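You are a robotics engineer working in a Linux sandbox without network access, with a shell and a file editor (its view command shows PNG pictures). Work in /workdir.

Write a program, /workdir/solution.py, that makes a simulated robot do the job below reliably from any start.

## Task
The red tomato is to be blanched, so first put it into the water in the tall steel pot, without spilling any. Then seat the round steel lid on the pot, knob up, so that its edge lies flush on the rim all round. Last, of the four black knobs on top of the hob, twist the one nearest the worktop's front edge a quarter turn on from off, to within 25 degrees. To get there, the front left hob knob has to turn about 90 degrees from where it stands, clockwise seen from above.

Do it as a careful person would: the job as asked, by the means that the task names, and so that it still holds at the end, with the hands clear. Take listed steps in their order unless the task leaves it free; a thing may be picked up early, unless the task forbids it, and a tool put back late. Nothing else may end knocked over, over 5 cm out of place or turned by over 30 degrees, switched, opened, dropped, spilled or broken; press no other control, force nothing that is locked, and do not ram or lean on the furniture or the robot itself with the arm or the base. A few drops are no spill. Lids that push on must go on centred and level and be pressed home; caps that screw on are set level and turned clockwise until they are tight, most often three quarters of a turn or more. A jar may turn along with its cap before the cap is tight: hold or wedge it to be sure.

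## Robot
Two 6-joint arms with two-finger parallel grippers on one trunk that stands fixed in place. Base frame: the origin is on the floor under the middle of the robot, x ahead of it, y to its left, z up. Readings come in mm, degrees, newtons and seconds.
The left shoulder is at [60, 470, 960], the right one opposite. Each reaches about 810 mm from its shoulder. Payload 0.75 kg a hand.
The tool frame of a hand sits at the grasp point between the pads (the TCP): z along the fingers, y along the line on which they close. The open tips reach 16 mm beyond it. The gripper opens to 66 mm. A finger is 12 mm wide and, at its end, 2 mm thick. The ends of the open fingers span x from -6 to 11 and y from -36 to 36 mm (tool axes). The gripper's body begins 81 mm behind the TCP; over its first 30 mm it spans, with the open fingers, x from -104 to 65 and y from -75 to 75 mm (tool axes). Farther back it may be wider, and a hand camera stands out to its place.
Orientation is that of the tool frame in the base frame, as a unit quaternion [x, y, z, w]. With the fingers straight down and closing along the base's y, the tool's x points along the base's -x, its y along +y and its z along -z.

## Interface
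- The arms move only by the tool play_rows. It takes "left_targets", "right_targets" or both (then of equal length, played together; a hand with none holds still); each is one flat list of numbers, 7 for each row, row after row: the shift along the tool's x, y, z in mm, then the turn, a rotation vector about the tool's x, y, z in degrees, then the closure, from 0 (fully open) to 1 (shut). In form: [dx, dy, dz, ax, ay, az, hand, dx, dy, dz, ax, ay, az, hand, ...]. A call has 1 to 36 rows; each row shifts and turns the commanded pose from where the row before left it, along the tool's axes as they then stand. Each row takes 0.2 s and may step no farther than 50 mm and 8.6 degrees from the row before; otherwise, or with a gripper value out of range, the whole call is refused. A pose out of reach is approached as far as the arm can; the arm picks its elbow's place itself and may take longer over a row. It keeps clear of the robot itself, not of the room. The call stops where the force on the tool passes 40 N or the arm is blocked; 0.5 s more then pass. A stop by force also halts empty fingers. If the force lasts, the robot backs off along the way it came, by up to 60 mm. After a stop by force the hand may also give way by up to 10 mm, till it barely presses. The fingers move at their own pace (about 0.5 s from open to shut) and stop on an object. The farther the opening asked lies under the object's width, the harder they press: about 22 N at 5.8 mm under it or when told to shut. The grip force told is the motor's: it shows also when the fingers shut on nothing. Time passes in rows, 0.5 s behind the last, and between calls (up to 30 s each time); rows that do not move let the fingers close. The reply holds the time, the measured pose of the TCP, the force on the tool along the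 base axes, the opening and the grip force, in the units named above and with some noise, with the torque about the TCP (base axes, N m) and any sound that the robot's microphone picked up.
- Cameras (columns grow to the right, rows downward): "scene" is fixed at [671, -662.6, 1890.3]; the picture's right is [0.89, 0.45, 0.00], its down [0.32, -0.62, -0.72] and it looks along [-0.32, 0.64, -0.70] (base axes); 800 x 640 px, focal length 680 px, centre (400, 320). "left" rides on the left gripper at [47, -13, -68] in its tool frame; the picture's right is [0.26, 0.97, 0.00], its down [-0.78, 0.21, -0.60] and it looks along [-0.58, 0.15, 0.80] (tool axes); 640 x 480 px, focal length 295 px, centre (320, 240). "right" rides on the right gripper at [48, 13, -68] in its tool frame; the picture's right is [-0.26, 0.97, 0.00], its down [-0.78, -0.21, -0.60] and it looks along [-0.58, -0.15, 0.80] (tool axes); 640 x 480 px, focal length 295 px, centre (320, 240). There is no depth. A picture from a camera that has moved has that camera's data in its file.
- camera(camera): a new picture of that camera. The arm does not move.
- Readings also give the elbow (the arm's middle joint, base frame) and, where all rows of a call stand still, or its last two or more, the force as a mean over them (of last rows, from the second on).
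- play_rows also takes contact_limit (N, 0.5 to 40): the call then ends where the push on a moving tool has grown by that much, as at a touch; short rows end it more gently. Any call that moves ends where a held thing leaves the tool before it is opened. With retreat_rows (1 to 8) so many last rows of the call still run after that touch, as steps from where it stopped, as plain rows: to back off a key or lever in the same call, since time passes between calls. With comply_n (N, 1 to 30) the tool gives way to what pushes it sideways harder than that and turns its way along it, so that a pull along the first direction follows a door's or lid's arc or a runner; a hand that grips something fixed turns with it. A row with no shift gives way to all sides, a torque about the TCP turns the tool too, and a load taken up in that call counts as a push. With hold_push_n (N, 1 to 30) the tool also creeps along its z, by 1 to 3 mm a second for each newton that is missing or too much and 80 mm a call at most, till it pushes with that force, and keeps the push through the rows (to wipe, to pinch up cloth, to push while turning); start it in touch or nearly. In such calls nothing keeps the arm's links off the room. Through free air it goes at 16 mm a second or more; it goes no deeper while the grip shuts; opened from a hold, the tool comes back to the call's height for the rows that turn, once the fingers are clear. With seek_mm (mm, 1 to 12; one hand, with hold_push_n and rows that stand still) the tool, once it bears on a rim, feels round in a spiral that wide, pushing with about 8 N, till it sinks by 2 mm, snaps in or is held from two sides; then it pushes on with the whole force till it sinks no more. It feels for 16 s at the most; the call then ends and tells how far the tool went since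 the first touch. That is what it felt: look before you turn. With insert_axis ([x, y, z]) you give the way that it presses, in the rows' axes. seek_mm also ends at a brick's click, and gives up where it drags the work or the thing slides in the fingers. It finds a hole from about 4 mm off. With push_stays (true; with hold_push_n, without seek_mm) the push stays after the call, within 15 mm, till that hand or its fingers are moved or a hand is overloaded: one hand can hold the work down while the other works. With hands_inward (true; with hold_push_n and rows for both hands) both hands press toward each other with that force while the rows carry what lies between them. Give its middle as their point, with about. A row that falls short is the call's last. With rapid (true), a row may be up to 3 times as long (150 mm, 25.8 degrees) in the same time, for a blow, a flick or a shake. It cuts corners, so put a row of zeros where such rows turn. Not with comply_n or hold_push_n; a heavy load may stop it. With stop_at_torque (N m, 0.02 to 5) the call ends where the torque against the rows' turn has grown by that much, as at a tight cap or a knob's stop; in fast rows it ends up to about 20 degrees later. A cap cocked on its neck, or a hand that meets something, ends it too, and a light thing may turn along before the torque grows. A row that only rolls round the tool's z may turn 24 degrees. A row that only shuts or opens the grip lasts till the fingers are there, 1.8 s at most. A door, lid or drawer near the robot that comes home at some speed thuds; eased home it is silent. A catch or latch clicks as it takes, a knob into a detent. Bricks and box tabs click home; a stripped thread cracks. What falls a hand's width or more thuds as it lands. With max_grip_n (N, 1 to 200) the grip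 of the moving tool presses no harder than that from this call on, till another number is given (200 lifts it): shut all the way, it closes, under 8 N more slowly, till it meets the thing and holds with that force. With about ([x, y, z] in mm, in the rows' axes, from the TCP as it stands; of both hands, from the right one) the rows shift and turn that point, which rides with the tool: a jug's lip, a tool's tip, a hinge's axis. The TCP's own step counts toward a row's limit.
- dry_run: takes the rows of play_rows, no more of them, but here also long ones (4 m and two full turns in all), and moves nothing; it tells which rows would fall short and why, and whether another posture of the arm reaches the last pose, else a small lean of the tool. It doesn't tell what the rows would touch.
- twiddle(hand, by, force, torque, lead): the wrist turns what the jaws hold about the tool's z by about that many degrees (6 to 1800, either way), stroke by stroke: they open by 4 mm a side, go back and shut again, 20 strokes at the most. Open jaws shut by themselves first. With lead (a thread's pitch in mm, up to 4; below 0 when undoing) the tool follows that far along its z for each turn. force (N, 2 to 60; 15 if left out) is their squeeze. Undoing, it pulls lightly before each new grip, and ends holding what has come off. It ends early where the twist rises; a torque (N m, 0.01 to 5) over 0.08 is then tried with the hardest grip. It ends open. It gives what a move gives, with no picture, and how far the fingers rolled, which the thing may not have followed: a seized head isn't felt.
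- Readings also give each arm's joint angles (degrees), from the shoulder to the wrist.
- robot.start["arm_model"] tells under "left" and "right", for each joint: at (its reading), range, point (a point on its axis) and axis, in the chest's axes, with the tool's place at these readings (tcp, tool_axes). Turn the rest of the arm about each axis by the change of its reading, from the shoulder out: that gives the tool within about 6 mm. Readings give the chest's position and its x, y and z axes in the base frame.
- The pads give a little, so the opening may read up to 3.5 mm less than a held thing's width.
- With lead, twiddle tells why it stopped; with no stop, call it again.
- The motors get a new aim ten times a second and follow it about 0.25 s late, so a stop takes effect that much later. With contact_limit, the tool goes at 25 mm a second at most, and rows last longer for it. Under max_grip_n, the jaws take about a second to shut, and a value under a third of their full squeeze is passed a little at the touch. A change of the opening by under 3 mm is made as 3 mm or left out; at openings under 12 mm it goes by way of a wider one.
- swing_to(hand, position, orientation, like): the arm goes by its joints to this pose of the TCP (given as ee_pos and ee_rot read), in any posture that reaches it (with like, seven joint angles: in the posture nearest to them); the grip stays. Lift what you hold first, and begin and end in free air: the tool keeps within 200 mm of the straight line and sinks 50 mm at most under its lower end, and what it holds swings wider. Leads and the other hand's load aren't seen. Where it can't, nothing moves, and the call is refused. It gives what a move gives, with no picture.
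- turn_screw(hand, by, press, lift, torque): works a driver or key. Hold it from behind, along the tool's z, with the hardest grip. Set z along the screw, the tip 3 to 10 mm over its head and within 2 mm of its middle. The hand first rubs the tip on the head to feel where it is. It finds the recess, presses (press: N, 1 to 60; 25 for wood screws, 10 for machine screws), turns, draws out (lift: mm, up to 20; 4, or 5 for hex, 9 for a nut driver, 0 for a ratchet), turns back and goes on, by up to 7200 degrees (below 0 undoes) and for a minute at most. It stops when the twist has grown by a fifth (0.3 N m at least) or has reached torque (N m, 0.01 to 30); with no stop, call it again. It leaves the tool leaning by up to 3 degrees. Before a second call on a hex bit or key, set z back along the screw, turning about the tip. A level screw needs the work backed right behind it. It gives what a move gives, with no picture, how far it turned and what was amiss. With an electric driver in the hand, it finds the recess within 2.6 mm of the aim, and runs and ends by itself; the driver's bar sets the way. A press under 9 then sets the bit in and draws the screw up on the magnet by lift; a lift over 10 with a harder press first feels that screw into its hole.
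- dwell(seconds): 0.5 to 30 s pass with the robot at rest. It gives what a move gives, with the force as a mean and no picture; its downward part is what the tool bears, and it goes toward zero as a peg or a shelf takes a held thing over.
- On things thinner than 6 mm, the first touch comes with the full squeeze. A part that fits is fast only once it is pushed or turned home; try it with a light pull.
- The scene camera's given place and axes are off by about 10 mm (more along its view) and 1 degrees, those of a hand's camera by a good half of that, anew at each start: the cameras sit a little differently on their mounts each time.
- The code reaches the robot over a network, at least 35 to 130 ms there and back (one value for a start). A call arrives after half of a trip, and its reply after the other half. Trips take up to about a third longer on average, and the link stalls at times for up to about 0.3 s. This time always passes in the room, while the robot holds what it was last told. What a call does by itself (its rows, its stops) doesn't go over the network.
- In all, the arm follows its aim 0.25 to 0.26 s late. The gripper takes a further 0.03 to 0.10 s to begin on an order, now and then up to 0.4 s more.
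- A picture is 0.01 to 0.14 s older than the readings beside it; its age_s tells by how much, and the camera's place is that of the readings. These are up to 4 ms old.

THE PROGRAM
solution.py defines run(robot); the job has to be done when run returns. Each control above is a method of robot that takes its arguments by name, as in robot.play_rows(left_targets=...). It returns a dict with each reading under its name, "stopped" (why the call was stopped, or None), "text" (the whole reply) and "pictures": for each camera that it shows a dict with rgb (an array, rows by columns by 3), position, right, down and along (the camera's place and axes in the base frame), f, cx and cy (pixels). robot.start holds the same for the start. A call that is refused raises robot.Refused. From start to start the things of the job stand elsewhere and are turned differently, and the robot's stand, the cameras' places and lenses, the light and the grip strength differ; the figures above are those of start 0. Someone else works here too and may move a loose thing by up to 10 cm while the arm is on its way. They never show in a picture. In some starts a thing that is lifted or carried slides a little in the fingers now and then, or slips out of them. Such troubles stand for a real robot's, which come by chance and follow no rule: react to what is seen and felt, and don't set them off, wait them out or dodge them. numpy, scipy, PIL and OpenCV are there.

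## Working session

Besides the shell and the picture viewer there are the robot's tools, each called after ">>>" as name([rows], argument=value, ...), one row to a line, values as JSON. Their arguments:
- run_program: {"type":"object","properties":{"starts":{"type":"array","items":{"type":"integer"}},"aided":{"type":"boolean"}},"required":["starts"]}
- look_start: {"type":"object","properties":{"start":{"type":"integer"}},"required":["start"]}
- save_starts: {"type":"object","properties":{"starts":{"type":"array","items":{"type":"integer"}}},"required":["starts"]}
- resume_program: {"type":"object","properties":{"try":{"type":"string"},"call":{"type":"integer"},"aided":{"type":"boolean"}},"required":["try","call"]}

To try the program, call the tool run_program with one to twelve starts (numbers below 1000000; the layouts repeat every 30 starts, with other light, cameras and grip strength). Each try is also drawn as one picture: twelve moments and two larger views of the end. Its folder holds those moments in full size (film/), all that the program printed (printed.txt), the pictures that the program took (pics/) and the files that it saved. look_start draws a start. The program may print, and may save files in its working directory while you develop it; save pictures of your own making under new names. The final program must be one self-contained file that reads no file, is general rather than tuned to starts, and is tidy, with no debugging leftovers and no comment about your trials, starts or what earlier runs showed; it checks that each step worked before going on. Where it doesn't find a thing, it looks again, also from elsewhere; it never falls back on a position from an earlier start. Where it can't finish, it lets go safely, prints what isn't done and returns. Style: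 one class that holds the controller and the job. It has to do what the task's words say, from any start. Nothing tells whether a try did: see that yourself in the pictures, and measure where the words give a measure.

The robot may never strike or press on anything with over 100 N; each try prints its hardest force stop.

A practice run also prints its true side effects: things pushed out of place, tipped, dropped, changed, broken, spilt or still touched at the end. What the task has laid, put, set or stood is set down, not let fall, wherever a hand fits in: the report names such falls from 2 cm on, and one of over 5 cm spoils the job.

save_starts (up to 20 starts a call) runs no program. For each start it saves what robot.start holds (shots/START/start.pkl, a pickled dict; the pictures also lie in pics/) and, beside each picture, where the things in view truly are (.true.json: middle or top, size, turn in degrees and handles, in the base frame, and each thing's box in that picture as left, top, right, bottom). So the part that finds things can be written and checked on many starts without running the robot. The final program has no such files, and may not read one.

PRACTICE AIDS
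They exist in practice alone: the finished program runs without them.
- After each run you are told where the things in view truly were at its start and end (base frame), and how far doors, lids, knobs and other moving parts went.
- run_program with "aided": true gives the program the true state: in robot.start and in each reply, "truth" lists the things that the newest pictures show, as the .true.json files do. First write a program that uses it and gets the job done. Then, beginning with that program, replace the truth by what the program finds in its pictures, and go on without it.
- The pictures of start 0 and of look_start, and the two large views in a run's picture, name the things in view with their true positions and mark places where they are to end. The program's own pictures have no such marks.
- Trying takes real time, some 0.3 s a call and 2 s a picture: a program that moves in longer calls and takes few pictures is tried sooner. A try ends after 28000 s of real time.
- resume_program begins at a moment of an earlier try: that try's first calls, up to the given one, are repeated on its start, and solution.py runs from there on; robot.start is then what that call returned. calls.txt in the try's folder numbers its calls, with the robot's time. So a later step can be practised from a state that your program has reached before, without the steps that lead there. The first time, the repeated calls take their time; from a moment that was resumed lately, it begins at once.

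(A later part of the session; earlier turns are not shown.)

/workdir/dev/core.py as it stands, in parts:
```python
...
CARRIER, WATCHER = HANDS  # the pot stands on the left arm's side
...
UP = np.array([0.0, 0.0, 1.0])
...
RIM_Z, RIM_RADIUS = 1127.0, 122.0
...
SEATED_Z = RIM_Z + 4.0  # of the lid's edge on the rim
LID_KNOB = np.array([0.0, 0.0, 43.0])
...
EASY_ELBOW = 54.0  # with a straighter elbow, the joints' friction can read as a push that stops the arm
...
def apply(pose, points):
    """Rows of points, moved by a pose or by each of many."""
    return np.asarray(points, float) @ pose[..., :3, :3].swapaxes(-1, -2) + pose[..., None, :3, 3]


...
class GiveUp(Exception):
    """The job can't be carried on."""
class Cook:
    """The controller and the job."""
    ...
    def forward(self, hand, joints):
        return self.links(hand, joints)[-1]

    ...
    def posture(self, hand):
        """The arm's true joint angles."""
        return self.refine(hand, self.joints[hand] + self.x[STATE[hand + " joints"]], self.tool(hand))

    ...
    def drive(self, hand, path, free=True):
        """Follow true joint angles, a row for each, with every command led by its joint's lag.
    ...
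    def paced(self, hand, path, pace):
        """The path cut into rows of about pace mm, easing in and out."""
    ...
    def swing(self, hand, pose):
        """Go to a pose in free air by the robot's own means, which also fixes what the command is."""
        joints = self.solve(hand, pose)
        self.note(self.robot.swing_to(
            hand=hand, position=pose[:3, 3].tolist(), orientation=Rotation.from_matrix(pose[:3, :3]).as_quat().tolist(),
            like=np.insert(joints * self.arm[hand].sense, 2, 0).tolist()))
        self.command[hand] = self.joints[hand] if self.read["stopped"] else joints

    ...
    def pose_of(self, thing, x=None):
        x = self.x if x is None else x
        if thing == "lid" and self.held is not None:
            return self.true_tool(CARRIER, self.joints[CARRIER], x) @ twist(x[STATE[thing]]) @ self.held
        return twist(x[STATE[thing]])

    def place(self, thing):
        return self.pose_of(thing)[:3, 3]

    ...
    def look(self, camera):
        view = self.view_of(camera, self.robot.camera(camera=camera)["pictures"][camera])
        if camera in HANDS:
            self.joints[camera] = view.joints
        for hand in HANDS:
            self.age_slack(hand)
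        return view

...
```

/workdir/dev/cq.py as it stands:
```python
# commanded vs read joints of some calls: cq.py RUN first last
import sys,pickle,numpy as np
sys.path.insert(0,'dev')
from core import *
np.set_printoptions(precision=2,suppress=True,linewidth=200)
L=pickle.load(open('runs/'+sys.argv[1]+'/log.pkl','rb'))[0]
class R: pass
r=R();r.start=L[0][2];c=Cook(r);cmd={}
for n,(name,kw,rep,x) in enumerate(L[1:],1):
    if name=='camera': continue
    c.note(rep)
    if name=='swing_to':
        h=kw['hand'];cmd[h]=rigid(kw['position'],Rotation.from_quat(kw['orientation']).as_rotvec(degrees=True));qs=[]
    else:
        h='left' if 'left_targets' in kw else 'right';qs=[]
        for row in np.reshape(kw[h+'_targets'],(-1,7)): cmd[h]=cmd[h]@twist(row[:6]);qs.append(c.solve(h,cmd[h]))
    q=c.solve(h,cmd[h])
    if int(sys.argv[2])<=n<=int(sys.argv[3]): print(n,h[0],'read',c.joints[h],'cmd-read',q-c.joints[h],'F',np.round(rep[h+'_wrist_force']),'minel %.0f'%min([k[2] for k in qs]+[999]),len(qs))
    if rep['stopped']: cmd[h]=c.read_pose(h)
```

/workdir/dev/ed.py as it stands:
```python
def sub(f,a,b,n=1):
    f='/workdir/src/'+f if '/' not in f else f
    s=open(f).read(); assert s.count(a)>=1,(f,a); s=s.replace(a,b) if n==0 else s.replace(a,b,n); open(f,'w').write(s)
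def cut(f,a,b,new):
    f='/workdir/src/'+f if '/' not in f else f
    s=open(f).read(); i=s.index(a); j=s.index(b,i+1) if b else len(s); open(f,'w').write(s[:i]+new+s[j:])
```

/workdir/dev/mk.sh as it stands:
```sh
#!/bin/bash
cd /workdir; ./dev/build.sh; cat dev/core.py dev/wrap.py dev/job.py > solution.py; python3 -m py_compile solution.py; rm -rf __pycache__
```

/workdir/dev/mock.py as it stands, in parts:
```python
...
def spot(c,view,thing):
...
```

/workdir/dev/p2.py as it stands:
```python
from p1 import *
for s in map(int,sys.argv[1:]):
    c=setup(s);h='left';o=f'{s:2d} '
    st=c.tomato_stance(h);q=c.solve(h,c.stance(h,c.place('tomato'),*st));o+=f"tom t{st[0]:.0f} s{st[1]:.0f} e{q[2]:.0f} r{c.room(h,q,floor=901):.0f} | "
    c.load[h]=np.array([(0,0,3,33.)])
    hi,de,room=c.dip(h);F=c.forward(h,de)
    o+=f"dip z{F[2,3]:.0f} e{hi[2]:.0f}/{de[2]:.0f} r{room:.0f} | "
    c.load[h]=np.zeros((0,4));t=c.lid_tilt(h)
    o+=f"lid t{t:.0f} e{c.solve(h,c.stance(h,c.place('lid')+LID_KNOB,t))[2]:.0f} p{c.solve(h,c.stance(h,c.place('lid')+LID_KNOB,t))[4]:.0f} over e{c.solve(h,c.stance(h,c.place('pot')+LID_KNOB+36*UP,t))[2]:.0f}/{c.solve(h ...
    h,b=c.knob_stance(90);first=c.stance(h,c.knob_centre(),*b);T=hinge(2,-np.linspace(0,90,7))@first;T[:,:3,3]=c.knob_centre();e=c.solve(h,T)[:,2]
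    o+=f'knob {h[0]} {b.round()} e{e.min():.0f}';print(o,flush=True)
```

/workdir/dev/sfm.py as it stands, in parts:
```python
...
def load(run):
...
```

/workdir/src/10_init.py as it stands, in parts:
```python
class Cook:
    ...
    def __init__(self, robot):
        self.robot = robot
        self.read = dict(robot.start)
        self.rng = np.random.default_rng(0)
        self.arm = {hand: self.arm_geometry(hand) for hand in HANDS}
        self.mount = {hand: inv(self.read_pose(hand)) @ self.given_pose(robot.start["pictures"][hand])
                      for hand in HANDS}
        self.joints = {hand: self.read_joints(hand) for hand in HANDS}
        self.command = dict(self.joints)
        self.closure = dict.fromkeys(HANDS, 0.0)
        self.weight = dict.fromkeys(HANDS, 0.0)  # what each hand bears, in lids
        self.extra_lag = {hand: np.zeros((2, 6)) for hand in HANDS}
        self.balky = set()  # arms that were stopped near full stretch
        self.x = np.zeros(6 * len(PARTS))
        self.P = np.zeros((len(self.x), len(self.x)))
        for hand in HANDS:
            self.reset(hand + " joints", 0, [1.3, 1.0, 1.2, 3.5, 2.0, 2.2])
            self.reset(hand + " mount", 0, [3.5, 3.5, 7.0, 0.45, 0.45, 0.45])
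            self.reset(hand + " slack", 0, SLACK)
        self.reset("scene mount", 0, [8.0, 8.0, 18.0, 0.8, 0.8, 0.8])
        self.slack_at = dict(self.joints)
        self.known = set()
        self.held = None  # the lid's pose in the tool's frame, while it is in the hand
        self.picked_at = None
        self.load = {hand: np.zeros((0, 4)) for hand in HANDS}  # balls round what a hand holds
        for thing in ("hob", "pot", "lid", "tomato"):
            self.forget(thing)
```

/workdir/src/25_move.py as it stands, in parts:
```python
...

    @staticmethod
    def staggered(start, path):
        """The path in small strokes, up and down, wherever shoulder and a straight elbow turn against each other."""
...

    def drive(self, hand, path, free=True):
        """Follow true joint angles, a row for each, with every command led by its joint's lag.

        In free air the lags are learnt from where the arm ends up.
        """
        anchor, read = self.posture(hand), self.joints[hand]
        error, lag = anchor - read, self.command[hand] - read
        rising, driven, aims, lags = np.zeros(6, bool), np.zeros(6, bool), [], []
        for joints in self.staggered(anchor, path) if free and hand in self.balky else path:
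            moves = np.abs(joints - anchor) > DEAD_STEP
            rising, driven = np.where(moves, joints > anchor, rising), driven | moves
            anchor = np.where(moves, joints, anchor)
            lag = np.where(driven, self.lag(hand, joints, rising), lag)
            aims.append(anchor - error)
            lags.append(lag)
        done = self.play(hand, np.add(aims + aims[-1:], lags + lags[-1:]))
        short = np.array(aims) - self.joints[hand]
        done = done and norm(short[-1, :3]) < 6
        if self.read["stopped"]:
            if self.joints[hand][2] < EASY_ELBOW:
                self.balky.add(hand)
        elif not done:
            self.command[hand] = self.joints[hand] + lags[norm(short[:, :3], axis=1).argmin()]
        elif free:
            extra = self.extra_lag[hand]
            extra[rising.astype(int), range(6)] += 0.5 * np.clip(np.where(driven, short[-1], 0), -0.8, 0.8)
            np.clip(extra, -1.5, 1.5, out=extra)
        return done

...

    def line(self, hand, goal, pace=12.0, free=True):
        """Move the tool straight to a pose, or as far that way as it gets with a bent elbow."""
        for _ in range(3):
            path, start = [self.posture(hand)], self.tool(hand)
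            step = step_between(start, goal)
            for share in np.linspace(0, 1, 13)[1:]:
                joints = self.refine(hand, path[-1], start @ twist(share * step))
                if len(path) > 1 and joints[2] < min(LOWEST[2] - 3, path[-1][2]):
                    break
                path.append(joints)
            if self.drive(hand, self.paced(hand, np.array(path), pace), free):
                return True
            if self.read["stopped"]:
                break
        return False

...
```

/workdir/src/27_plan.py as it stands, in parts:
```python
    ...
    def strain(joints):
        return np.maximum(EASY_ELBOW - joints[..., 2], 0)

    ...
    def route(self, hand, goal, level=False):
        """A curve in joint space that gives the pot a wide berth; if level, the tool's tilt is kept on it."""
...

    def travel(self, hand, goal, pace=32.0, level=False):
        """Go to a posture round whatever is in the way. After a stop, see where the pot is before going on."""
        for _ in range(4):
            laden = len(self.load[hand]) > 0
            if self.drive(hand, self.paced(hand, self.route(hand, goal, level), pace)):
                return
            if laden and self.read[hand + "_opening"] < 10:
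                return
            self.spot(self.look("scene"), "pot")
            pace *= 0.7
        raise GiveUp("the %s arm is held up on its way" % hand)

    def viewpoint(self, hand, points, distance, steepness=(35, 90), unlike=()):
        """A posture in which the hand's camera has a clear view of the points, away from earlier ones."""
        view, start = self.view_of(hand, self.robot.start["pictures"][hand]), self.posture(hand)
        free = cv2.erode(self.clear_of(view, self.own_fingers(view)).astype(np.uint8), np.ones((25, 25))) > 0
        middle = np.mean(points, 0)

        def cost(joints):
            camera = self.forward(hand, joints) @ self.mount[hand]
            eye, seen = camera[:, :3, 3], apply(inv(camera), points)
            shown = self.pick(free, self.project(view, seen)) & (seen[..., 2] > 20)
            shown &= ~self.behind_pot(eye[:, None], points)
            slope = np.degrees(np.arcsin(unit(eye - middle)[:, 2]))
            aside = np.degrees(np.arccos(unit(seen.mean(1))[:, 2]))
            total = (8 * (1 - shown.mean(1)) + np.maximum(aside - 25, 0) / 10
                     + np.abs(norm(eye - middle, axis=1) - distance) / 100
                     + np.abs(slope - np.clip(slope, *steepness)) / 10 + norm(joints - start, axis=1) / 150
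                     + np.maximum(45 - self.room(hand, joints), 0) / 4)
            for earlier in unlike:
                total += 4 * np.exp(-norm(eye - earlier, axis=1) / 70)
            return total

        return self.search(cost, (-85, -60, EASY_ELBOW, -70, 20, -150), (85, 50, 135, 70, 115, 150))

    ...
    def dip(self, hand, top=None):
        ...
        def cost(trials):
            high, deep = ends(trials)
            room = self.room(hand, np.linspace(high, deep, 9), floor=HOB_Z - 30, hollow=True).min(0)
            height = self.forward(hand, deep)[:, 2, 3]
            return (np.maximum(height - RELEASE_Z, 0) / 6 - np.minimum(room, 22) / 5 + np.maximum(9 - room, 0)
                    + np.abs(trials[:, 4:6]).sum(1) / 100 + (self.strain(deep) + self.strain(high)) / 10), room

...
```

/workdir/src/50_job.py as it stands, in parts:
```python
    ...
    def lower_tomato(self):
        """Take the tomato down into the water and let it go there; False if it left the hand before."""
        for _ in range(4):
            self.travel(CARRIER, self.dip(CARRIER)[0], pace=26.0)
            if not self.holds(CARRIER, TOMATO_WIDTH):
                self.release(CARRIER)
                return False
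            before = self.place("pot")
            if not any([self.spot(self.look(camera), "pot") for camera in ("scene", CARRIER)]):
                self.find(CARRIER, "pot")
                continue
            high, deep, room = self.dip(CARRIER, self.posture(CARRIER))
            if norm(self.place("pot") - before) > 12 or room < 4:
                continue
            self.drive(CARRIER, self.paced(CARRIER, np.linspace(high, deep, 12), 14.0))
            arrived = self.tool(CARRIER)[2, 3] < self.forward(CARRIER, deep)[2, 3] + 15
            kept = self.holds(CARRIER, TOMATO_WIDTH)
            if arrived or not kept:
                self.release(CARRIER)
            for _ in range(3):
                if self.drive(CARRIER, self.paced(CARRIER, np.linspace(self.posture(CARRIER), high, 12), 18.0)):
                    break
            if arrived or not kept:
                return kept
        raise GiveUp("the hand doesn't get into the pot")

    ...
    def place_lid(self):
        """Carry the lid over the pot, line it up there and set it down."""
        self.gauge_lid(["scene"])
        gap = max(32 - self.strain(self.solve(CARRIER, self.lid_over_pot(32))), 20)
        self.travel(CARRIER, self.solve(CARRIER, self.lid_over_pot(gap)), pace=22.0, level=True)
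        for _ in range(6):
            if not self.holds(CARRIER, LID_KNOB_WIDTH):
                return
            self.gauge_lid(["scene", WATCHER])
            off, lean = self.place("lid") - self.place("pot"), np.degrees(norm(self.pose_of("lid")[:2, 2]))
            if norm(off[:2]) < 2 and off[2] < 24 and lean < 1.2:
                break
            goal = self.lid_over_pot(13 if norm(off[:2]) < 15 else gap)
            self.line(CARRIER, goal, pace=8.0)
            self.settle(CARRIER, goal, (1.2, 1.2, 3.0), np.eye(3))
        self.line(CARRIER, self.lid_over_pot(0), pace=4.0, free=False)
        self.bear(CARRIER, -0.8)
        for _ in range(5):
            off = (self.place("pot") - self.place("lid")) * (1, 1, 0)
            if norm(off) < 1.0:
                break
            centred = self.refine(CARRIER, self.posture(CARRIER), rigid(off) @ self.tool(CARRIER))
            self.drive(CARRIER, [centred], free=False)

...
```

>>> run_program(starts=[28,8,4], aided=true)

```text
start 28: the program ran to its end; ended at 186 s after 93 calls; force stops 5, the hardest at 40 N; side effects: none; picture: runs/014_start28/film.png
truly, at the start (base frame, mm): tomato middle [494.0, -89.0, 955.0], turned -91.0 degrees; stock pot middle [620.0, 133.0, 1032.0], turned 9.0 degrees; stock pot lid middle [613.0, 469.0, 960.0], turned 86.0 degrees; front left hob knob middle [575.0, -268.0, 945.0], turned to 0.0 degrees (shut 0.0, open 165.0); dial middle [700.0, -450.0, 978.0], turned to 0.0 degrees (shut 0.0, open 355.0); back left hob knob middle [637.0, -268.0, 945.0], turned to 0.0 degrees (shut 0.0, open 165.0)
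truly, at the end (base frame, mm): stock pot middle [620.0, 133.0, 1032.0], turned 9.0 degrees; stock pot lid middle [620.0, 133.0, 1150.0], turned 55.0 degrees; front left hob knob middle [575.0, -268.0, 945.0], turned to 89.6 degrees (shut 0.0, open 165.0)
truly, parts that move: front left hob knob turns from 0 (shut) to 165 (open) degrees: 0 at the start, 0 to 89.6 on the way, 89.6 at the end; dial turns from 0 (shut) to 355 (open) degrees: 0 at the start, 0 to 0 on the way, 0 at the end; back left hob knob turns from 0 (shut) to 165 (open) degrees: 0 at the start, 0 to 0 on the way, 0 at the end; upper microwave timer dial turns from 0 (shut) to 300 (open) degrees: 0 at the start, 0 to 0 on the way, 0 at the end; lower microwave power dial turns from 0 (shut) to 180 (open) degrees: 180 at the start, 180 to 180 on the way, 180 at the end; lower microwave timer dial turns from 0 (shut) to 300 (open) degrees: 0 at the start, 0 to 0 on the way, 0 at the end; upper microwave power dial turns from 0 (shut) to 180 (open) degrees: 180 at the start, 180 to 180 on the way, 180 at the end; back right hob knob turns from 0 (shut) to 165 (open) degrees: 0 at the start, 0 to 0 on the way, 0 at the end

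start 8: the program ran to its end; ended at 149 s after 76 calls; force stops 0; side effects: none; picture: runs/014_start8/film.png
truly, at the start (base frame, mm): tomato middle [494.0, -39.0, 955.0], turned -91.0 degrees; stock pot middle [623.0, 137.0, 1032.0], turned 169.0 degrees; stock pot lid middle [570.0, 480.0, 960.0], turned -90.0 degrees; front left hob knob middle [575.0, -218.0, 945.0], turned to 0.0 degrees (shut 0.0, open 165.0); dial middle [700.0, -400.0, 978.0], turned to 0.0 degrees (shut 0.0, open 355.0)
truly, at the end (base frame, mm): stock pot middle [623.0, 137.0, 1032.0], turned 169.0 degrees; stock pot lid middle [621.0, 138.0, 1150.0], turned -122.0 degrees; front left hob knob middle [575.0, -218.0, 945.0], turned to 89.6 degrees (shut 0.0, open 165.0)
truly, parts that move: front left hob knob turns from 0 (shut) to 165 (open) degrees: 0 at the start, 0 to 89.6 on the way, 89.6 at the end; dial turns from 0 (shut) to 355 (open) degrees: 0 at the start, 0 to 0 on the way, 0 at the end; lower microwave power dial turns from 0 (shut) to 180 (open) degrees: 180 at the start, 180 to 180 on the way, 180 at the end; upper microwave timer dial turns from 0 (shut) to 300 (open) degrees: 0 at the start, 0 to 0 on the way, 0 at the end; back left hob knob turns from 0 (shut) to 165 (open) degrees: 0 at the start, 0 to 0 on the way, 0 at the end; back right hob knob turns from 0 (shut) to 165 (open) degrees: 0 at the start, 0 to 0 on the way, 0 at the end; front right hob knob turns from 0 (shut) to 165 (open) degrees: 0 at the start, 0 to 0 on the way, 0 at the end; oven temperature dial turns from 0 (shut) to 240 (open) degrees: 0 at the start, 0 to 0 on the way, 0 at the end

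start 4: the program ran to its end; ended at 154 s after 82 calls; force stops 0; side effects: none; picture: runs/014_start4/film.png
truly, at the start (base frame, mm): tomato middle [394.0, -39.0, 955.0], turned -91.0 degrees; stock pot middle [605.0, 121.0, 1032.0], turned -98.0 degrees; stock pot lid middle [537.0, 500.0, 960.0], turned -103.0 degrees; front left hob knob middle [475.0, -218.0, 945.0], turned to 0.0 degrees (shut 0.0, open 165.0); dial middle [600.0, -400.0, 978.0], turned to 0.0 degrees (shut 0.0, open 355.0); kitchen timer middle [600.0, -400.0, 947.0], turned -90.0 degrees; back left hob knob middle [537.0, -218.0, 945.0], turned to 0.0 degrees (shut 0.0, open 165.0); lower microwave power dial middle [630.0, 730.0, 1110.0], turned to 180.0 degrees (shut 0.0, open 180.0); oven function dial middle [360.0, 197.0, 836.0], turned to 0.0 degrees (shut 0.0, open 180.0); lower microwave timer dial middle [630.0, 730.0, 1028.0], turned to 0.0 degrees (shut 0.0, open 300.0); upper microwave timer dial middle [615.0, 759.0, 1280.0], turned to 0.0 degrees (shut 0.0, open 300.0); back right hob knob middle [599.0, -218.0, 945.0], turned to 0.0 degrees (shut 0.0, open 165.0)
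truly, at the end (base frame, mm): stock pot middle [605.0, 121.0, 1032.0], turned -98.0 degrees; stock pot lid middle [604.0, 122.0, 1150.0], turned -139.0 degrees; front left hob knob middle [475.0, -218.0, 945.0], turned to 89.3 degrees (shut 0.0, open 165.0); dial middle [600.0, -400.0, 978.0], turned to 0.0 degrees (shut 0.0, open 355.0); kitchen timer middle [600.0, -400.0, 947.0], turned -90.0 degrees; upper microwave timer dial middle [615.0, 759.0, 1280.0], turned to 0.0 degrees (shut 0.0, open 300.0); lower microwave power dial middle [630.0, 730.0, 1110.0], turned to 180.0 degrees (shut 0.0, open 180.0)
truly, parts that move: front left hob knob turns from 0 (shut) to 165 (open) degrees: 0 at the start, 0 to 89.3 on the way, 89.3 at the end; dial turns from 0 (shut) to 355 (open) degrees: 0 at the start, 0 to 0 on the way, 0 at the end; back left hob knob turns from 0 (shut) to 165 (open) degrees: 0 at the start, 0 to 0 on the way, 0 at the end; lower microwave power dial turns from 0 (shut) to 180 (open) degrees: 180 at the start, 180 to 180 on the way, 180 at the end; oven function dial turns from 0 (shut) to 180 (open) degrees: 0 at the start, 0 to 0 on the way, 0 at the end; lower microwave timer dial turns from 0 (shut) to 300 (open) degrees: 0 at the start, 0 to 0 on the way, 0 at the end; upper microwave timer dial turns from 0 (shut) to 300 (open) degrees: 0 at the start, 0 to 0 on the way, 0 at the end; back right hob knob turns from 0 (shut) to 165 (open) degrees: 0 at the start, 0 to 0 on the way, 0 at the end
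```

```bash
cd /workdir && python3 dev/sm.py 014 | cut -c1-230| sed 's/  */ /g'; sed -n '/== place_lid/,/== turn_knob/p' runs/014_start28/out.txt | cut -c1-140 | sed 's/  */ /g' | head -50; python3 dev/cq.py 014_start28 24 70 | sed 's/  */ /g' | awk '{print}' | grep -v " r read" | sed -n '1,4p;14,30p' | cut -c1-150
```

```text
014_start28: tom1 lid1 knob1 F36 el32 w56.9/37.8/31.3 rel z991.[1.1 0.9 2.4] ang87.0 T tilt [-0.2 -0.2] rel [0.1 0.1 4.3] [1120, 1180] NO:45l-lid,80r-hob 
 14 see left tomato ok moved [ 6. -7. 0.] err [ -3.6 -6.2 956. ]
 17 see left tomato ok moved [-6.8 5.4 0. ] err [-10.4 -0.8 956. ]
 STOPPED 26 stopped in row 3 (left hand): the force on the tool passed i
 26 t50 left rows 12 to [ 626. 126. 1168.] tilt 65 miss [ -7.9 -1.5 -155.2] F [-29. 18. -10.] w 65.9 FAILED
 STOPPED 27 stopped in row 8 (left hand): the force on the tool passed i
 27 t52 left rows 11 to [ 626. 126. 1168.] tilt 65 miss [ -6.2 -3. -125.7] F [-20. 12. -6.] w 65.9 FAILED
 STOPPED 28 stopped in row 12 (left hand): the force on the tool passed 
 28 t55 left rows 10 to [ 626. 126. 1168.] tilt 65 miss [ -4.9 -2.1 -84.7] F [-10. 6. -2.] w 65.9 FAILED
 STOPPED 30 stopped in row 16 (left hand): the force on the tool passed 
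 30 t60 left rows 16 to [ 538. 196. 1213.] tilt 48 miss [ 59.4 -48.6 -43. ] F [-5. 4. -1.] w 65.9 FAILED
 STOPPED 57 stopped in row 10 (left hand): the force on the tool passed 
 57 t123 left rows 4 to [ 619. 140. 1188.] tilt 62 miss [-7.6 -0.1 26.7] F [ 4. -3. 7.] w 37.8 FAILED
014_start4: tom1 lid1 knob1 F31 el38 w58.1/37.6/30.0 rel z988.[-1.6 -0.4 1.8] ang87.0 T tilt [-0.2 -0.2] rel [-1.1 0.2 4.2] [1120, 1180] NO:38l-lid 
014_start8: tom1 lid1 knob1 F34 el30 w55.1/38.5/30.6 rel z994.[0.9 1.8 1.2] ang87.0 T tilt [-0.3 -0.1] rel [-1.2 0. 4.6] [1120, 1180] NO:38l-lid 
== place_lid
 52 see scene lid ok 0.44/0.88/1.1 moved [ 0.1 -0.1 -2.6] err [ -5.9 8.1 -21.1] tilt [-1.4 -0.6]
 52 see scene pot ok 0.79/0.83/0.4 moved [ 0.1 -0.1 -0. ] err [ -1.6 6.5 1127.1]
54 t119 left rows 25 to [ 620. 139. 1196.] tilt 61 miss [-3.9 -0.8 1.8] F [ 3. -1. 6.] w 37.8 
 55 see scene lid ok 0.70/0.87/0.6 moved [ 0.2 -0.8 1.1] err [ -2.3 8.1 -19.9] tilt [0.5 0.1] rel [-3.7 -1.3 27.1]
 55 see scene pot ok 0.30/0.75/0.3 moved [-0. -0.1 0. ] err [ -1.7 6.3 1127.1]
 56 see right lid ok 0.57/0.88/1.8 moved [ 0.2 -0.7 0.7] err [ -2.2 7.4 -19.1] tilt [0.6 0. ] rel [-3.8 -2.2 27.8]
 56 see right pot ok 0.28/0.73/0.7 moved [-0. 0. -0.] err [ -1.4 6.6 1127. ]
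STOPPED 57 stopped in row 10 (left hand): the force on the tool passed 
57 t123 left rows 4 to [ 619. 140. 1188.] tilt 62 miss [-7.6 -0.1 26.7] F [ 4. -3. 7.] w 37.8 FAILED
58 t124 left rows 1 to [ 619. 140. 1188.] tilt 62 miss [-1.1 0.3 -1.3] F [ 9. -7. 7.] w 37.8 
 59 see scene lid ok 0.69/0.86/0.2 moved [-0. -0.1 0.4] err [ -1.6 7. -18.9] tilt [ 0.1 -0.3] rel [-1.1 0.5 16.1]
 59 see scene pot ok 0.26/0.76/0.2 moved [-0.1 -0. 0. ] err [ -1.5 6.6 1127. ]
 60 see right lid ok 0.56/0.86/0.5 moved [ 0.1 -0. -0. ] err [ -1.5 7. -18.9] tilt [ 0.2 -0.4] rel [-1.1 0.5 16.1]
 60 see right pot ok 0.28/0.85/0.6 moved [0.1 0. 0. ] err [ -1.3 6.6 1127. ]
61 t127 left rows 6 to [ 619. 140. 1174.] tilt 62 miss [-3.3 2.9 14.5] F [ 29. -17. 10.] w 37.8 
63 t128 left rows 1 to [ 619. 140. 1181.] tilt 62 miss [-1.1 0.6 -5.7] F [-25. 15. -16.] w 37.8 
64 t130 left rows 1 to [ 620. 140. 1175.] tilt 61 miss [-1.6 0.9 -0.3] F [-24. 14. -13.] w 37.4 
65 t130 left rows 1 to [ 620. 140. 1175.] tilt 60 miss [-1.5 1.1 -0.1] F [-24. 15. -13.] w 37.4 
66 t132 left rows 1 to [ 621. 139. 1174.] tilt 60 miss [-1.8 1.4 -0. ] F [-26. 13. -14.] w 37.4 
67 t132 left rows 1 to [ 621. 139. 1174.] tilt 60 miss [-1.7 1.5 -0. ] F [-25. 14. -15.] w 37.4 
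== withdraw left
69 grip left 0.0 65.5 0.0
70 t139 left rows 6 to [ 586. 160. 1200.] tilt 59 miss [-2.6 2.2 9.5] F [ 22. -14. 13.] w 65.5 
== find left lid
71 t144 left rows 18 to [ 523. 196. 1256.] tilt 58 miss [-4.1 2.2 4.2] F [17. -8. 11.] w 65.5 
 72 see left lid ok 0.89/0.97/0.3 moved [ 1. -0.7 -0. ] err [ -2.3 7.4 -18.8] tilt [-0.2 0.1] rel [-0.9 0.7 4.2]
== lid_is_seated
 73 see scene lid ok 0.83/0.83/1.7 moved [ 0.7 -0.1 -0.1] err [ -1.6 7.3 -19. ] tilt [-0.2 -0.1] rel [0.2 0.4 4. ]
 74 see right lid ok 0.88/0.95/0.9 moved [-0. -0.2 0.2] err [ -1.7 7.1 -18.8] tilt [-0.2 -0.2] rel [0.1 0.1 4.3]
== lid_is_seated -> True
== turn_knob
24 l read [-31.69 47.28 33.82 0.4 68.03 -2.12] cmd-read [-0.11 -0.21 -1.26 -0.05 0.51 -0.25] F [11. -7. 8.] minel 33 16
25 l read [-31.7 47.9 32.47 0.4 69.27 -2.1 ] cmd-read [-0.1 -0.83 0.09 -0.04 -0.73 -0.28] F [-27. 18. -8.] minel 33 3
26 l read [-31.69 45.92 33.31 0.5 67.44 -2.27] cmd-read [ 0.83 -22.84 21.33 -0.78 -35.38 0.6 ] F [-29. 18. -10.] minel 33 13
27 l read [-31.69 43.54 33.49 0.4 65.61 -2.32] cmd-read [ 0.77 -15.95 16.68 -0.61 -25.36 0.55] F [-20. 12. -6.] minel 32 36
48 l read [ -0.18 11.96 111.24 7.29 -6.88 -9.41] cmd-read [ 0.15 -2.89 1.18 -3.95 0.32 3.48] F [18. -1. -4.] minel 112 2
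49 l read [ -0.05 11.92 111.28 9.27 -6.89 -11.23] cmd-read [ 0.02 -2.86 1.15 -5.93 0.32 5.3 ] F [15. -2. 1.] minel 112 3
50 l read [ -0.06 11.87 111.28 4.48 -6.73 -6.82] cmd-read [ 0.03 -3.29 0.77 -1.13 0.01 0.88] F [15. 1. -4.] minel 112 2
51 l read [ -0.06 5.76 104.11 -8.4 6.01 6.39] cmd-read [ 0.1 -3.36 -0.25 6.21 0.15 -6.28] F [ -0. -4. -14.] minel 104 8
53 l read [-26.63 19.69 49.33 -1.52 46.92 -2.02] cmd-read [-0.22 -2.77 -0.68 0.66 -0.21 -0.85] F [ -4. 2. -14.] minel 49 36
54 l read [-31.58 26.78 45.13 -0.12 45.54 -3.1 ] cmd-read [ 0.13 -0.7 0.54 -0.15 -0.44 -0.49] F [ 3. -1. 6.] minel 44 23
57 l read [-31.52 25.49 45.14 -0.43 45.12 -3.01] cmd-read [ 0.39 -0.57 4.69 0.18 -3.41 0.61] F [ 4. -3. 7.] minel 44 25
58 l read [-31.21 25.63 49.62 -0.38 41.92 -2.11] cmd-read [ 0.14 -0.62 0.01 0.05 -0.01 0.09] F [ 9. -7. 7.] minel 50 2
61 l read [-31.21 23.96 52.65 0.09 39.24 -2.91] cmd-read [ 0.02 -3.25 1.11 -0.32 -0.82 -0.11] F [ 29. -17. 10.] minel 50 7
62 l read [-31.26 23.93 53.84 0.17 38.82 -3.24] cmd-read [ 0.07 -2.2 0.65 -0.39 -0.12 0.21] F [14. -7. 3.] minel 54 2
63 l read [-31.29 25.08 52.42 0.16 40.23 -3.14] cmd-read [ 0.09 -0.29 0.22 -0.37 -0.41 0.11] F [-25. 15. -16.] minel 53 2
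64 l read [-31.28 25.45 51.61 0.09 41.12 -3. ] cmd-read [ 0.08 -0.03 0.42 -0.29 -0.17 -0.04] F [-24. 14. -13.] minel 52 2
65 l read [-31.26 25.87 50.66 0.1 42.13 -2.97] cmd-read [ 0.06 -0.06 0.51 -0.3 -0.28 -0.07] F [-24. 15. -13.] minel 51 2
66 l read [-31.24 26.05 50.23 0.07 42.64 -2.91] cmd-read [ 0.05 0.21 -0.05 -0.27 0.24 -0.13] F [-26. 13. -14.] minel 50 2
67 l read [-31.23 26.35 49.55 0.02 43.34 -2.89] cmd-read [-0.01 0.14 0.11 -0.21 0.09 -0.15] F [-25. 14. -15.] minel 50 2
68 l read [-31.23 26.61 48.93 -0.01 43.95 -2.92] cmd-read [-0.01 -0.58 0.4 -0.19 -0.65 -0.13] F [-26. 14. -18.] minel 49 2
69 l read [-31.25 26.65 48.52 -0.03 44.13 -2.92] cmd-read [ 0.01 -0.62 0.82 -0.16 -0.83 -0.12] F [-8. 4. -3.] minel 49 3
```

```bash
cd /workdir && cat > dev/e6.py <<'E'


def run(robot):
    c = Cook(robot); h = 'left'
    A = np.array([10., 42, 32, 0, 66, 0]); B = np.array([10., 22, 54, 0, 50, 0])
    c.swing(h, c.forward(h, B))
    def make(nudge, flip, hold, step):
        def staggered(start, path):
            rows, n = [], np.array([0, nudge, nudge, 0, 0, 0])
            for end in path:
                shoulder, elbow = (end - start)[1:3]
                if shoulder * elbow < 0:
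                    stops = np.linspace(start, end, 2 + int(min(abs(shoulder), abs(elbow) / 2) / step))
                    for here, there in zip(stops, stops[1:]):
                        detour = -np.abs(there - here)[1:3] / 2
                        corner = (here + there) / 2 + (0, *detour, 0, -detour.sum(), 0)
                        rows += [here - n] * flip + [corner - 2 * n] * hold + [corner - n] * flip + [there] * hold
                else: rows.append(end)
                start = end
            return rows
        return staggered
    V = {'plain14': (None, 14), 'plain5': (None, 5), 'v1': ((.15, 0, 2, 1.5), 18), 'f1h2': ((.15, 1, 2, 1.5), 18), 'f2h1': ((.15, 2, 1, 1.5), 18), 'f2h2': ((.15, 2, 2, 1.5), 18), 'f1h2n4': ((.4, 1, 2, 1.5), 18)}
    for name, (v, pace) in V.items():
        c.staggered = make(*v) if v else (lambda s, p: p); c.balky.add(h); c.extra_lag[h] *= 0; o = name
        for goal in (A, B, A, B):
            n, t = 0, c.read['clock']
            while n < 8 and not c.drive(h, c.paced(h, np.linspace(c.posture(h), goal, 12), pace)): n += 1
            o += ' %d/%.0fs' % (n, c.read['clock'] - t)
        print(o)
E
cat dev/core.py dev/e6.py > solution.py
```

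```text
(no output)
```

>>> run_program(starts=[28], aided=true)

```text
start 28: the program ran to its end; ended at 429 s after 90 calls; force stops 27, the hardest at 40 N; side effects: none; picture: runs/015_start28/film.png
truly, at the start (base frame, mm): tomato middle [494.0, -89.0, 955.0], turned -91.0 degrees; stock pot middle [620.0, 133.0, 1032.0], turned 9.0 degrees; stock pot lid middle [613.0, 469.0, 960.0], turned 86.0 degrees; front left hob knob middle [575.0, -268.0, 945.0], turned to 0.0 degrees (shut 0.0, open 165.0); dial middle [700.0, -450.0, 978.0], turned to 0.0 degrees (shut 0.0, open 355.0); back left hob knob middle [637.0, -268.0, 945.0], turned to 0.0 degrees (shut 0.0, open 165.0)
truly, at the end (base frame, mm): tomato middle [494.0, -89.0, 955.0], turned -91.0 degrees; stock pot middle [620.0, 133.0, 1032.0], turned 9.0 degrees; stock pot lid middle [613.0, 469.0, 960.0], turned 86.0 degrees; front left hob knob middle [575.0, -268.0, 945.0], turned to 0.0 degrees (shut 0.0, open 165.0); lower microwave power dial middle [730.0, 680.0, 1110.0], turned to 180.0 degrees (shut 0.0, open 180.0); upper microwave timer dial middle [715.0, 709.0, 1280.0], turned to 0.0 degrees (shut 0.0, open 300.0); lower microwave timer dial middle [730.0, 680.0, 1028.0], turned to 0.0 degrees (shut 0.0, open 300.0); lower microwave door middle [613.0, 875.0, 1062.0], turned to 0.0 degrees (shut 0.0, open 100.0); lower microwave middle [758.0, 930.0, 1056.0], turned -54.0 degrees; upper microwave door middle [616.0, 914.0, 1314.0], turned to 0.0 degrees (shut 0.0, open 100.0); upper microwave middle [765.0, 956.0, 1308.0], turned -59.0 degrees; dial middle [700.0, -450.0, 978.0], turned to 0.0 degrees (shut 0.0, open 355.0); back left hob knob middle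 [637.0, -268.0, 945.0], turned to 0.0 degrees (shut 0.0, open 165.0)
truly, parts that move: front left hob knob turns from 0 (shut) to 165 (open) degrees: 0 at the start, 0 to 0 on the way, 0 at the end; dial turns from 0 (shut) to 355 (open) degrees: 0 at the start, 0 to 0 on the way, 0 at the end; back left hob knob turns from 0 (shut) to 165 (open) degrees: 0 at the start, 0 to 0 on the way, 0 at the end; lower microwave power dial turns from 0 (shut) to 180 (open) degrees: 180 at the start, 180 to 180 on the way, 180 at the end; lower microwave timer dial turns from 0 (shut) to 300 (open) degrees: 0 at the start, 0 to 0 on the way, 0 at the end; upper microwave timer dial turns from 0 (shut) to 300 (open) degrees: 0 at the start, 0 to 0 on the way, 0 at the end; lower microwave door turns from 0 (shut) to 100 (open) degrees: 0 at the start, 0 to 0 on the way, 0 at the end; upper microwave door turns from 0 (shut) to 100 (open) degrees: 0 at the start, 0 to 0 on the way, 0 at the end
plain14 0/3s 1/4s 0/3s 5/7s
plain5 0/6s 3/7s 0/6s 4/8s
v1 0/15s 1/16s 0/19s 0/16s
f1h2 0/19s 1/17s 0/19s 1/17s
f2h1 0/16s 1/17s 0/19s 2/17s
f2h2 2/35s 1/22s 0/25s 1/24s
f1h2n4 0/16s 3/18s 0/19s 1/19s
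```

```bash
cd /workdir && python3 - <<'E'
import sys; sys.path.insert(0,'dev')
from ed import *
cut('25_move.py','''    @staticmethod
    def staggered''','''    def drive(self''','')
sub('25_move.py','for joints in self.staggered(anchor, path) if free and hand in self.balky else path:','for joints in path:')
sub('25_move.py','''        if self.read["stopped"]:
            if self.joints[hand][2] < EASY_ELBOW:
                self.balky.add(hand)
        elif not done:
            self.command[hand] = self.joints[hand] + lags[norm(short[:, :3], axis=1).argmin()]
        elif free:
''','''        if not done and not self.read["stopped"]:
            self.command[hand] = self.joints[hand] + lags[norm(short[:, :3], axis=1).argmin()]
        if done and free:
''')
sub('10_init.py','''        self.balky = set()  # arms that were stopped near full stretch
''','')
sub('25_move.py','''    def line(self''','''    def glide(self, hand, goal, pace):
        """Move all joints evenly to a posture."""
        return self.drive(hand, self.paced(hand, np.linspace(self.posture(hand), goal, 12), pace))

    def fold(self, hand):
        """Bend a straight elbow by way of a detour upwards, as its friction then doesn't add to the shoulder's."""
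        bend = self.strain(self.posture(hand)) + 2
        for shoulder, elbow in ((-bend / 2 - 5, -0.5), (2, bend)):
            self.glide(hand, self.posture(hand) + (0, shoulder, elbow, 0, -shoulder - elbow, 0), 16.0)

    def line(self''')
sub('27_plan.py','''            laden = len(self.load[hand]) > 0
''','''            laden = len(self.load[hand]) > 0
            if self.strain(self.posture(hand)) > (0 if self.read["stopped"] else 12):
                self.fold(hand)
''')
sub('27_plan.py','''+ np.abs(trials[:, 4:6]).sum(1) / 100 + (self.strain(deep) + self.strain(high)) / 10), room''','''+ np.abs(trials[:, 4:6]).sum(1) / 100 + self.strain(deep) / 10 + bending / 5), room''')
sub('27_plan.py','''            height = self.forward(hand, deep)[:, 2, 3]
''','''            height = self.forward(hand, deep)[:, 2, 3]
            bending = np.maximum(high - deep + 1, 0)[:, 2] * (self.strain(deep) > 6)  # on the way out
''')
sub('50_job.py','''self.drive(CARRIER, self.paced(CARRIER, np.linspace(high, deep, 12), 14.0))''','''self.glide(CARRIER, deep, 14.0)''')
sub('50_job.py','''            for _ in range(3):
                if self.drive(CARRIER, self.paced(CARRIER, np.linspace(self.posture(CARRIER), high, 12), 18.0)):
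                    break
''','''            if not any(self.glide(CARRIER, high, 18.0) for _ in range(10)):
                raise GiveUp("the hand doesn't get out of the pot")
''')
sub('50_job.py','''        for _ in range(5):
            off = (self.place("pot") - self.place("lid")) * (1, 1, 0)
            if norm(off) < 1.0:
                break
''','''        for _ in range(5):
            off = self.place("pot") + (SEATED_Z - RIM_Z) * UP + LID_KNOB - apply(self.pose_of("lid"), [LID_KNOB])[0]
            off[2] = min(off[2], 0)
            if norm(off[:2]) < 1.0 and off[2] > -3:
                break
''')
E
./dev/mk.sh; export OMP_NUM_THREADS=1 OPENBLAS_NUM_THREADS=1; (echo 4 8 16 25 28 29 | xargs -P 2 -n 3 python3 dev/p2.py 2>&1 | sort -n | cut -d'|' -f1,2);  python3 dev/mock.py 28 stiff & python3 dev/mock.py 8 stiff; wait
```

```text
 4 tom t28 s4 e64 r37 | dip z991 e34/36 r9 
 8 tom t51 s25 e62 r27 | dip z997 e29/30 r10 
16 tom t28 s-0 e64 r37 | dip z972 e41/54 r10 
25 tom t28 s-0 e64 r37 | dip z978 e54/51 r11 
28 tom t58 s8 e61 r39 | dip z1000 e29/32 r10 
29 tom t46 s13 e62 r39 | dip z988 e36/41 r10 
Stopped, as the left arm is held up on its way. Not done: the tomato isn't in the pot; the lid isn't seated; the knob isn't turned a quarter on.
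['28', 'stiff'] t74 tom [-126. -222.  956.] lid [  -7.  336. -186.] ang0 stops 7 calls 32 {'left': np.float64(66.0), 'right': np.float64(66.0)} mock4267
Stopped, as the left arm is held up on its way. Not done: the tomato isn't in the pot; the lid isn't seated; the knob isn't turned a quarter on.
['8', 'stiff'] t73 tom [-129. -176.  956.] lid [ -53.  343. -186.] ang0 stops 8 calls 32 {'left': np.float64(66.0), 'right': np.float64(66.0)} mock4268
```

```bash
cd /workdir && python3 - <<'E'
import sys; sys.path.insert(0,'dev')
from ed import *
cut('25_move.py','''    def fold(self''','''    def line(self''','')
cut('27_plan.py','''    def travel(self''','''    def viewpoint(self''','''    def folding(self, joints, bearable):
        """Postures from this one up to an easy elbow, such that shoulder and elbow never turn against each other."""
        bend = self.strain(joints)
        turns = [(0, 0)] + [(-bend / 2 - 5, -0.5), (-bend / 2 - 3, bend)] * bool(bend > bearable)
        return [joints + (0, shoulder, elbow, 0, -shoulder - elbow, 0) for shoulder, elbow in turns]

    def travel(self, hand, goal, pace=32.0, level=False):
        """Go to a posture round whatever is in the way. After a stop, see where the pot is before going on."""
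        for bearable in (12, 2, 2, 2, 2):
            first, last = self.folding(self.posture(hand), bearable), self.folding(goal, bearable)
            if (all(self.glide(hand, joints, 16.0) for joints in first[1:])
                    and self.drive(hand, self.paced(hand, self.route(hand, last.pop(), level), pace))
                    and all(self.glide(hand, joints, 16.0) for joints in last[::-1])):
                return
            if len(self.load[hand]) and self.read[hand + "_opening"] < 10:
                return
            self.spot(self.look("scene"), "pot")
            pace *= 0.75
        raise GiveUp("the %s arm is held up on its way" % hand)

''')
sub('27_plan.py','''+ self.strain(deep) / 10 + bending / 5), room''','''+ self.strain(deep) / 10 + self.strain(high) / 40
                    + bending / 5), room''')
E
./dev/mk.sh; export OMP_NUM_THREADS=1 OPENBLAS_NUM_THREADS=1;  python3 dev/mock.py 28 stiff & python3 dev/mock.py 8 stiff; wait
```

```text
['8', 'stiff'] t133 tom [  7.  -4. 965.] lid [-0.3 -0.   4. ] ang90 stops 0 calls 51 {'left': np.float64(66.0), 'right': np.float64(49.5)} mock4291
['28', 'stiff'] t152 tom [ 10.  -3. 965.] lid [-0.3  0.2  4. ] ang90 stops 3 calls 60 {'left': np.float64(66.0), 'right': np.float64(49.5)} mock4290
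```

>>> run_program(starts=[28,29,19], aided=true)

```text
start 28: the program ran to its end; ended at 199 s after 105 calls; force stops 1, the hardest at 40 N; side effects: none; picture: runs/016_start28/film.png
truly, at the start (base frame, mm): tomato middle [494.0, -89.0, 955.0], turned -91.0 degrees; stock pot middle [620.0, 133.0, 1032.0], turned 9.0 degrees; stock pot lid middle [613.0, 469.0, 960.0], turned 86.0 degrees; front left hob knob middle [575.0, -268.0, 945.0], turned to 0.0 degrees (shut 0.0, open 165.0); dial middle [700.0, -450.0, 978.0], turned to 0.0 degrees (shut 0.0, open 355.0); back left hob knob middle [637.0, -268.0, 945.0], turned to 0.0 degrees (shut 0.0, open 165.0)
truly, at the end (base frame, mm): stock pot middle [620.0, 133.0, 1032.0], turned 9.0 degrees; stock pot lid middle [619.0, 134.0, 1150.0], turned 56.0 degrees; front left hob knob middle [575.0, -268.0, 945.0], turned to 90.0 degrees (shut 0.0, open 165.0)
truly, parts that move: front left hob knob turns from 0 (shut) to 165 (open) degrees: 0 at the start, 0 to 90 on the way, 90 at the end; dial turns from 0 (shut) to 355 (open) degrees: 0 at the start, 0 to 0 on the way, 0 at the end; back left hob knob turns from 0 (shut) to 165 (open) degrees: 0 at the start, 0 to 0 on the way, 0 at the end; upper microwave timer dial turns from 0 (shut) to 300 (open) degrees: 0 at the start, 0 to 0 on the way, 0 at the end; lower microwave power dial turns from 0 (shut) to 180 (open) degrees: 180 at the start, 180 to 180 on the way, 180 at the end; lower microwave timer dial turns from 0 (shut) to 300 (open) degrees: 0 at the start, 0 to 0 on the way, 0 at the end; upper microwave power dial turns from 0 (shut) to 180 (open) degrees: 180 at the start, 180 to 180 on the way,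 180 at the end; lower microwave door turns from 0 (shut) to 100 (open) degrees: 0 at the start, 0 to 0 on the way, 0 at the end

start 29: the program ran to its end; ended at 174 s after 84 calls; force stops 0; side effects: none; picture: runs/016_start29/film.png
truly, at the start (base frame, mm): tomato middle [494.0, -39.0, 955.0], turned -91.0 degrees; stock pot middle [625.0, 175.0, 1032.0], turned -94.0 degrees; stock pot lid middle [570.0, 480.0, 960.0], turned -90.0 degrees; front left hob knob middle [575.0, -218.0, 945.0], turned to 0.0 degrees (shut 0.0, open 165.0); dial middle [700.0, -400.0, 978.0], turned to 0.0 degrees (shut 0.0, open 355.0)
truly, at the end (base frame, mm): stock pot middle [625.0, 175.0, 1032.0], turned -94.0 degrees; stock pot lid middle [626.0, 176.0, 1151.0], turned -119.0 degrees; front left hob knob middle [575.0, -218.0, 945.0], turned to 90.9 degrees (shut 0.0, open 165.0)
truly, parts that move: front left hob knob turns from 0 (shut) to 165 (open) degrees: 0 at the start, 0 to 90.9 on the way, 90.9 at the end; dial turns from 0 (shut) to 355 (open) degrees: 0 at the start, 0 to 0 on the way, 0 at the end; lower microwave power dial turns from 0 (shut) to 180 (open) degrees: 180 at the start, 180 to 180 on the way, 180 at the end; back left hob knob turns from 0 (shut) to 165 (open) degrees: 0 at the start, 0 to 0 on the way, 0 at the end; oven function dial turns from 0 (shut) to 180 (open) degrees: 0 at the start, 0 to 0 on the way, 0 at the end; lower microwave timer dial turns from 0 (shut) to 300 (open) degrees: 0 at the start, 0 to 0 on the way, 0 at the end; oven temperature dial turns from 0 (shut) to 240 (open) degrees: 0 at the start, 0 to 0 on the way, 0 at the end; back right hob knob turns from 0 (shut) to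 165 (open) degrees: 0 at the start, 0 to 0 on the way, 0 at the end

start 19: the program ran to its end; ended at 165 s after 81 calls; force stops 0; side effects: none; picture: runs/016_start19/film.png
truly, at the start (base frame, mm): tomato middle [294.0, -39.0, 955.0], turned -91.0 degrees; stock pot middle [409.0, 124.0, 1032.0], turned -1.0 degrees; stock pot lid middle [410.0, 527.0, 960.0], turned -23.0 degrees; front left hob knob middle [375.0, -218.0, 945.0], turned to 0.0 degrees (shut 0.0, open 165.0); dial middle [500.0, -400.0, 978.0], turned to 0.0 degrees (shut 0.0, open 355.0); kitchen timer middle [500.0, -400.0, 947.0], turned -90.0 degrees; lower microwave power dial middle [530.0, 730.0, 1110.0], turned to 180.0 degrees (shut 0.0, open 180.0); back left hob knob middle [437.0, -218.0, 945.0], turned to 0.0 degrees (shut 0.0, open 165.0); lower microwave timer dial middle [530.0, 730.0, 1028.0], turned to 0.0 degrees (shut 0.0, open 300.0); back right hob knob middle [499.0, -218.0, 945.0], turned to 0.0 degrees (shut 0.0, open 165.0); front right hob knob middle [561.0, -218.0, 945.0], turned to 0.0 degrees (shut 0.0, open 165.0)
truly, at the end (base frame, mm): stock pot middle [409.0, 124.0, 1032.0], turned -1.0 degrees; stock pot lid middle [409.0, 125.0, 1150.0], turned -76.0 degrees; front left hob knob middle [375.0, -218.0, 945.0], turned to 89.5 degrees (shut 0.0, open 165.0); dial middle [500.0, -400.0, 978.0], turned to 0.0 degrees (shut 0.0, open 355.0); kitchen timer middle [500.0, -400.0, 947.0], turned -90.0 degrees; lower microwave timer dial middle [530.0, 730.0, 1028.0], turned to 0.0 degrees (shut 0.0, open 300.0); back left hob knob middle [437.0, -218.0, 945.0], turned to 0.0 degrees (shut 0.0, open 165.0); back right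 hob knob middle [499.0, -218.0, 945.0], turned to 0.0 degrees (shut 0.0, open 165.0)
truly, parts that move: front left hob knob turns from 0 (shut) to 165 (open) degrees: 0 at the start, 0 to 89.5 on the way, 89.5 at the end; dial turns from 0 (shut) to 355 (open) degrees: 0 at the start, 0 to 0 on the way, 0 at the end; lower microwave power dial turns from 0 (shut) to 180 (open) degrees: 180 at the start, 180 to 180 on the way, 180 at the end; back left hob knob turns from 0 (shut) to 165 (open) degrees: 0 at the start, 0 to 0 on the way, 0 at the end; lower microwave timer dial turns from 0 (shut) to 300 (open) degrees: 0 at the start, 0 to 0 on the way, 0 at the end; back right hob knob turns from 0 (shut) to 165 (open) degrees: 0 at the start, 0 to 0 on the way, 0 at the end; front right hob knob turns from 0 (shut) to 165 (open) degrees: 0 at the start, 0 to 0 on the way, 0 at the end; upper microwave power dial turns from 0 (shut) to 180 (open) degrees: 180 at the start, 180 to 180 on the way, 180 at the end
```

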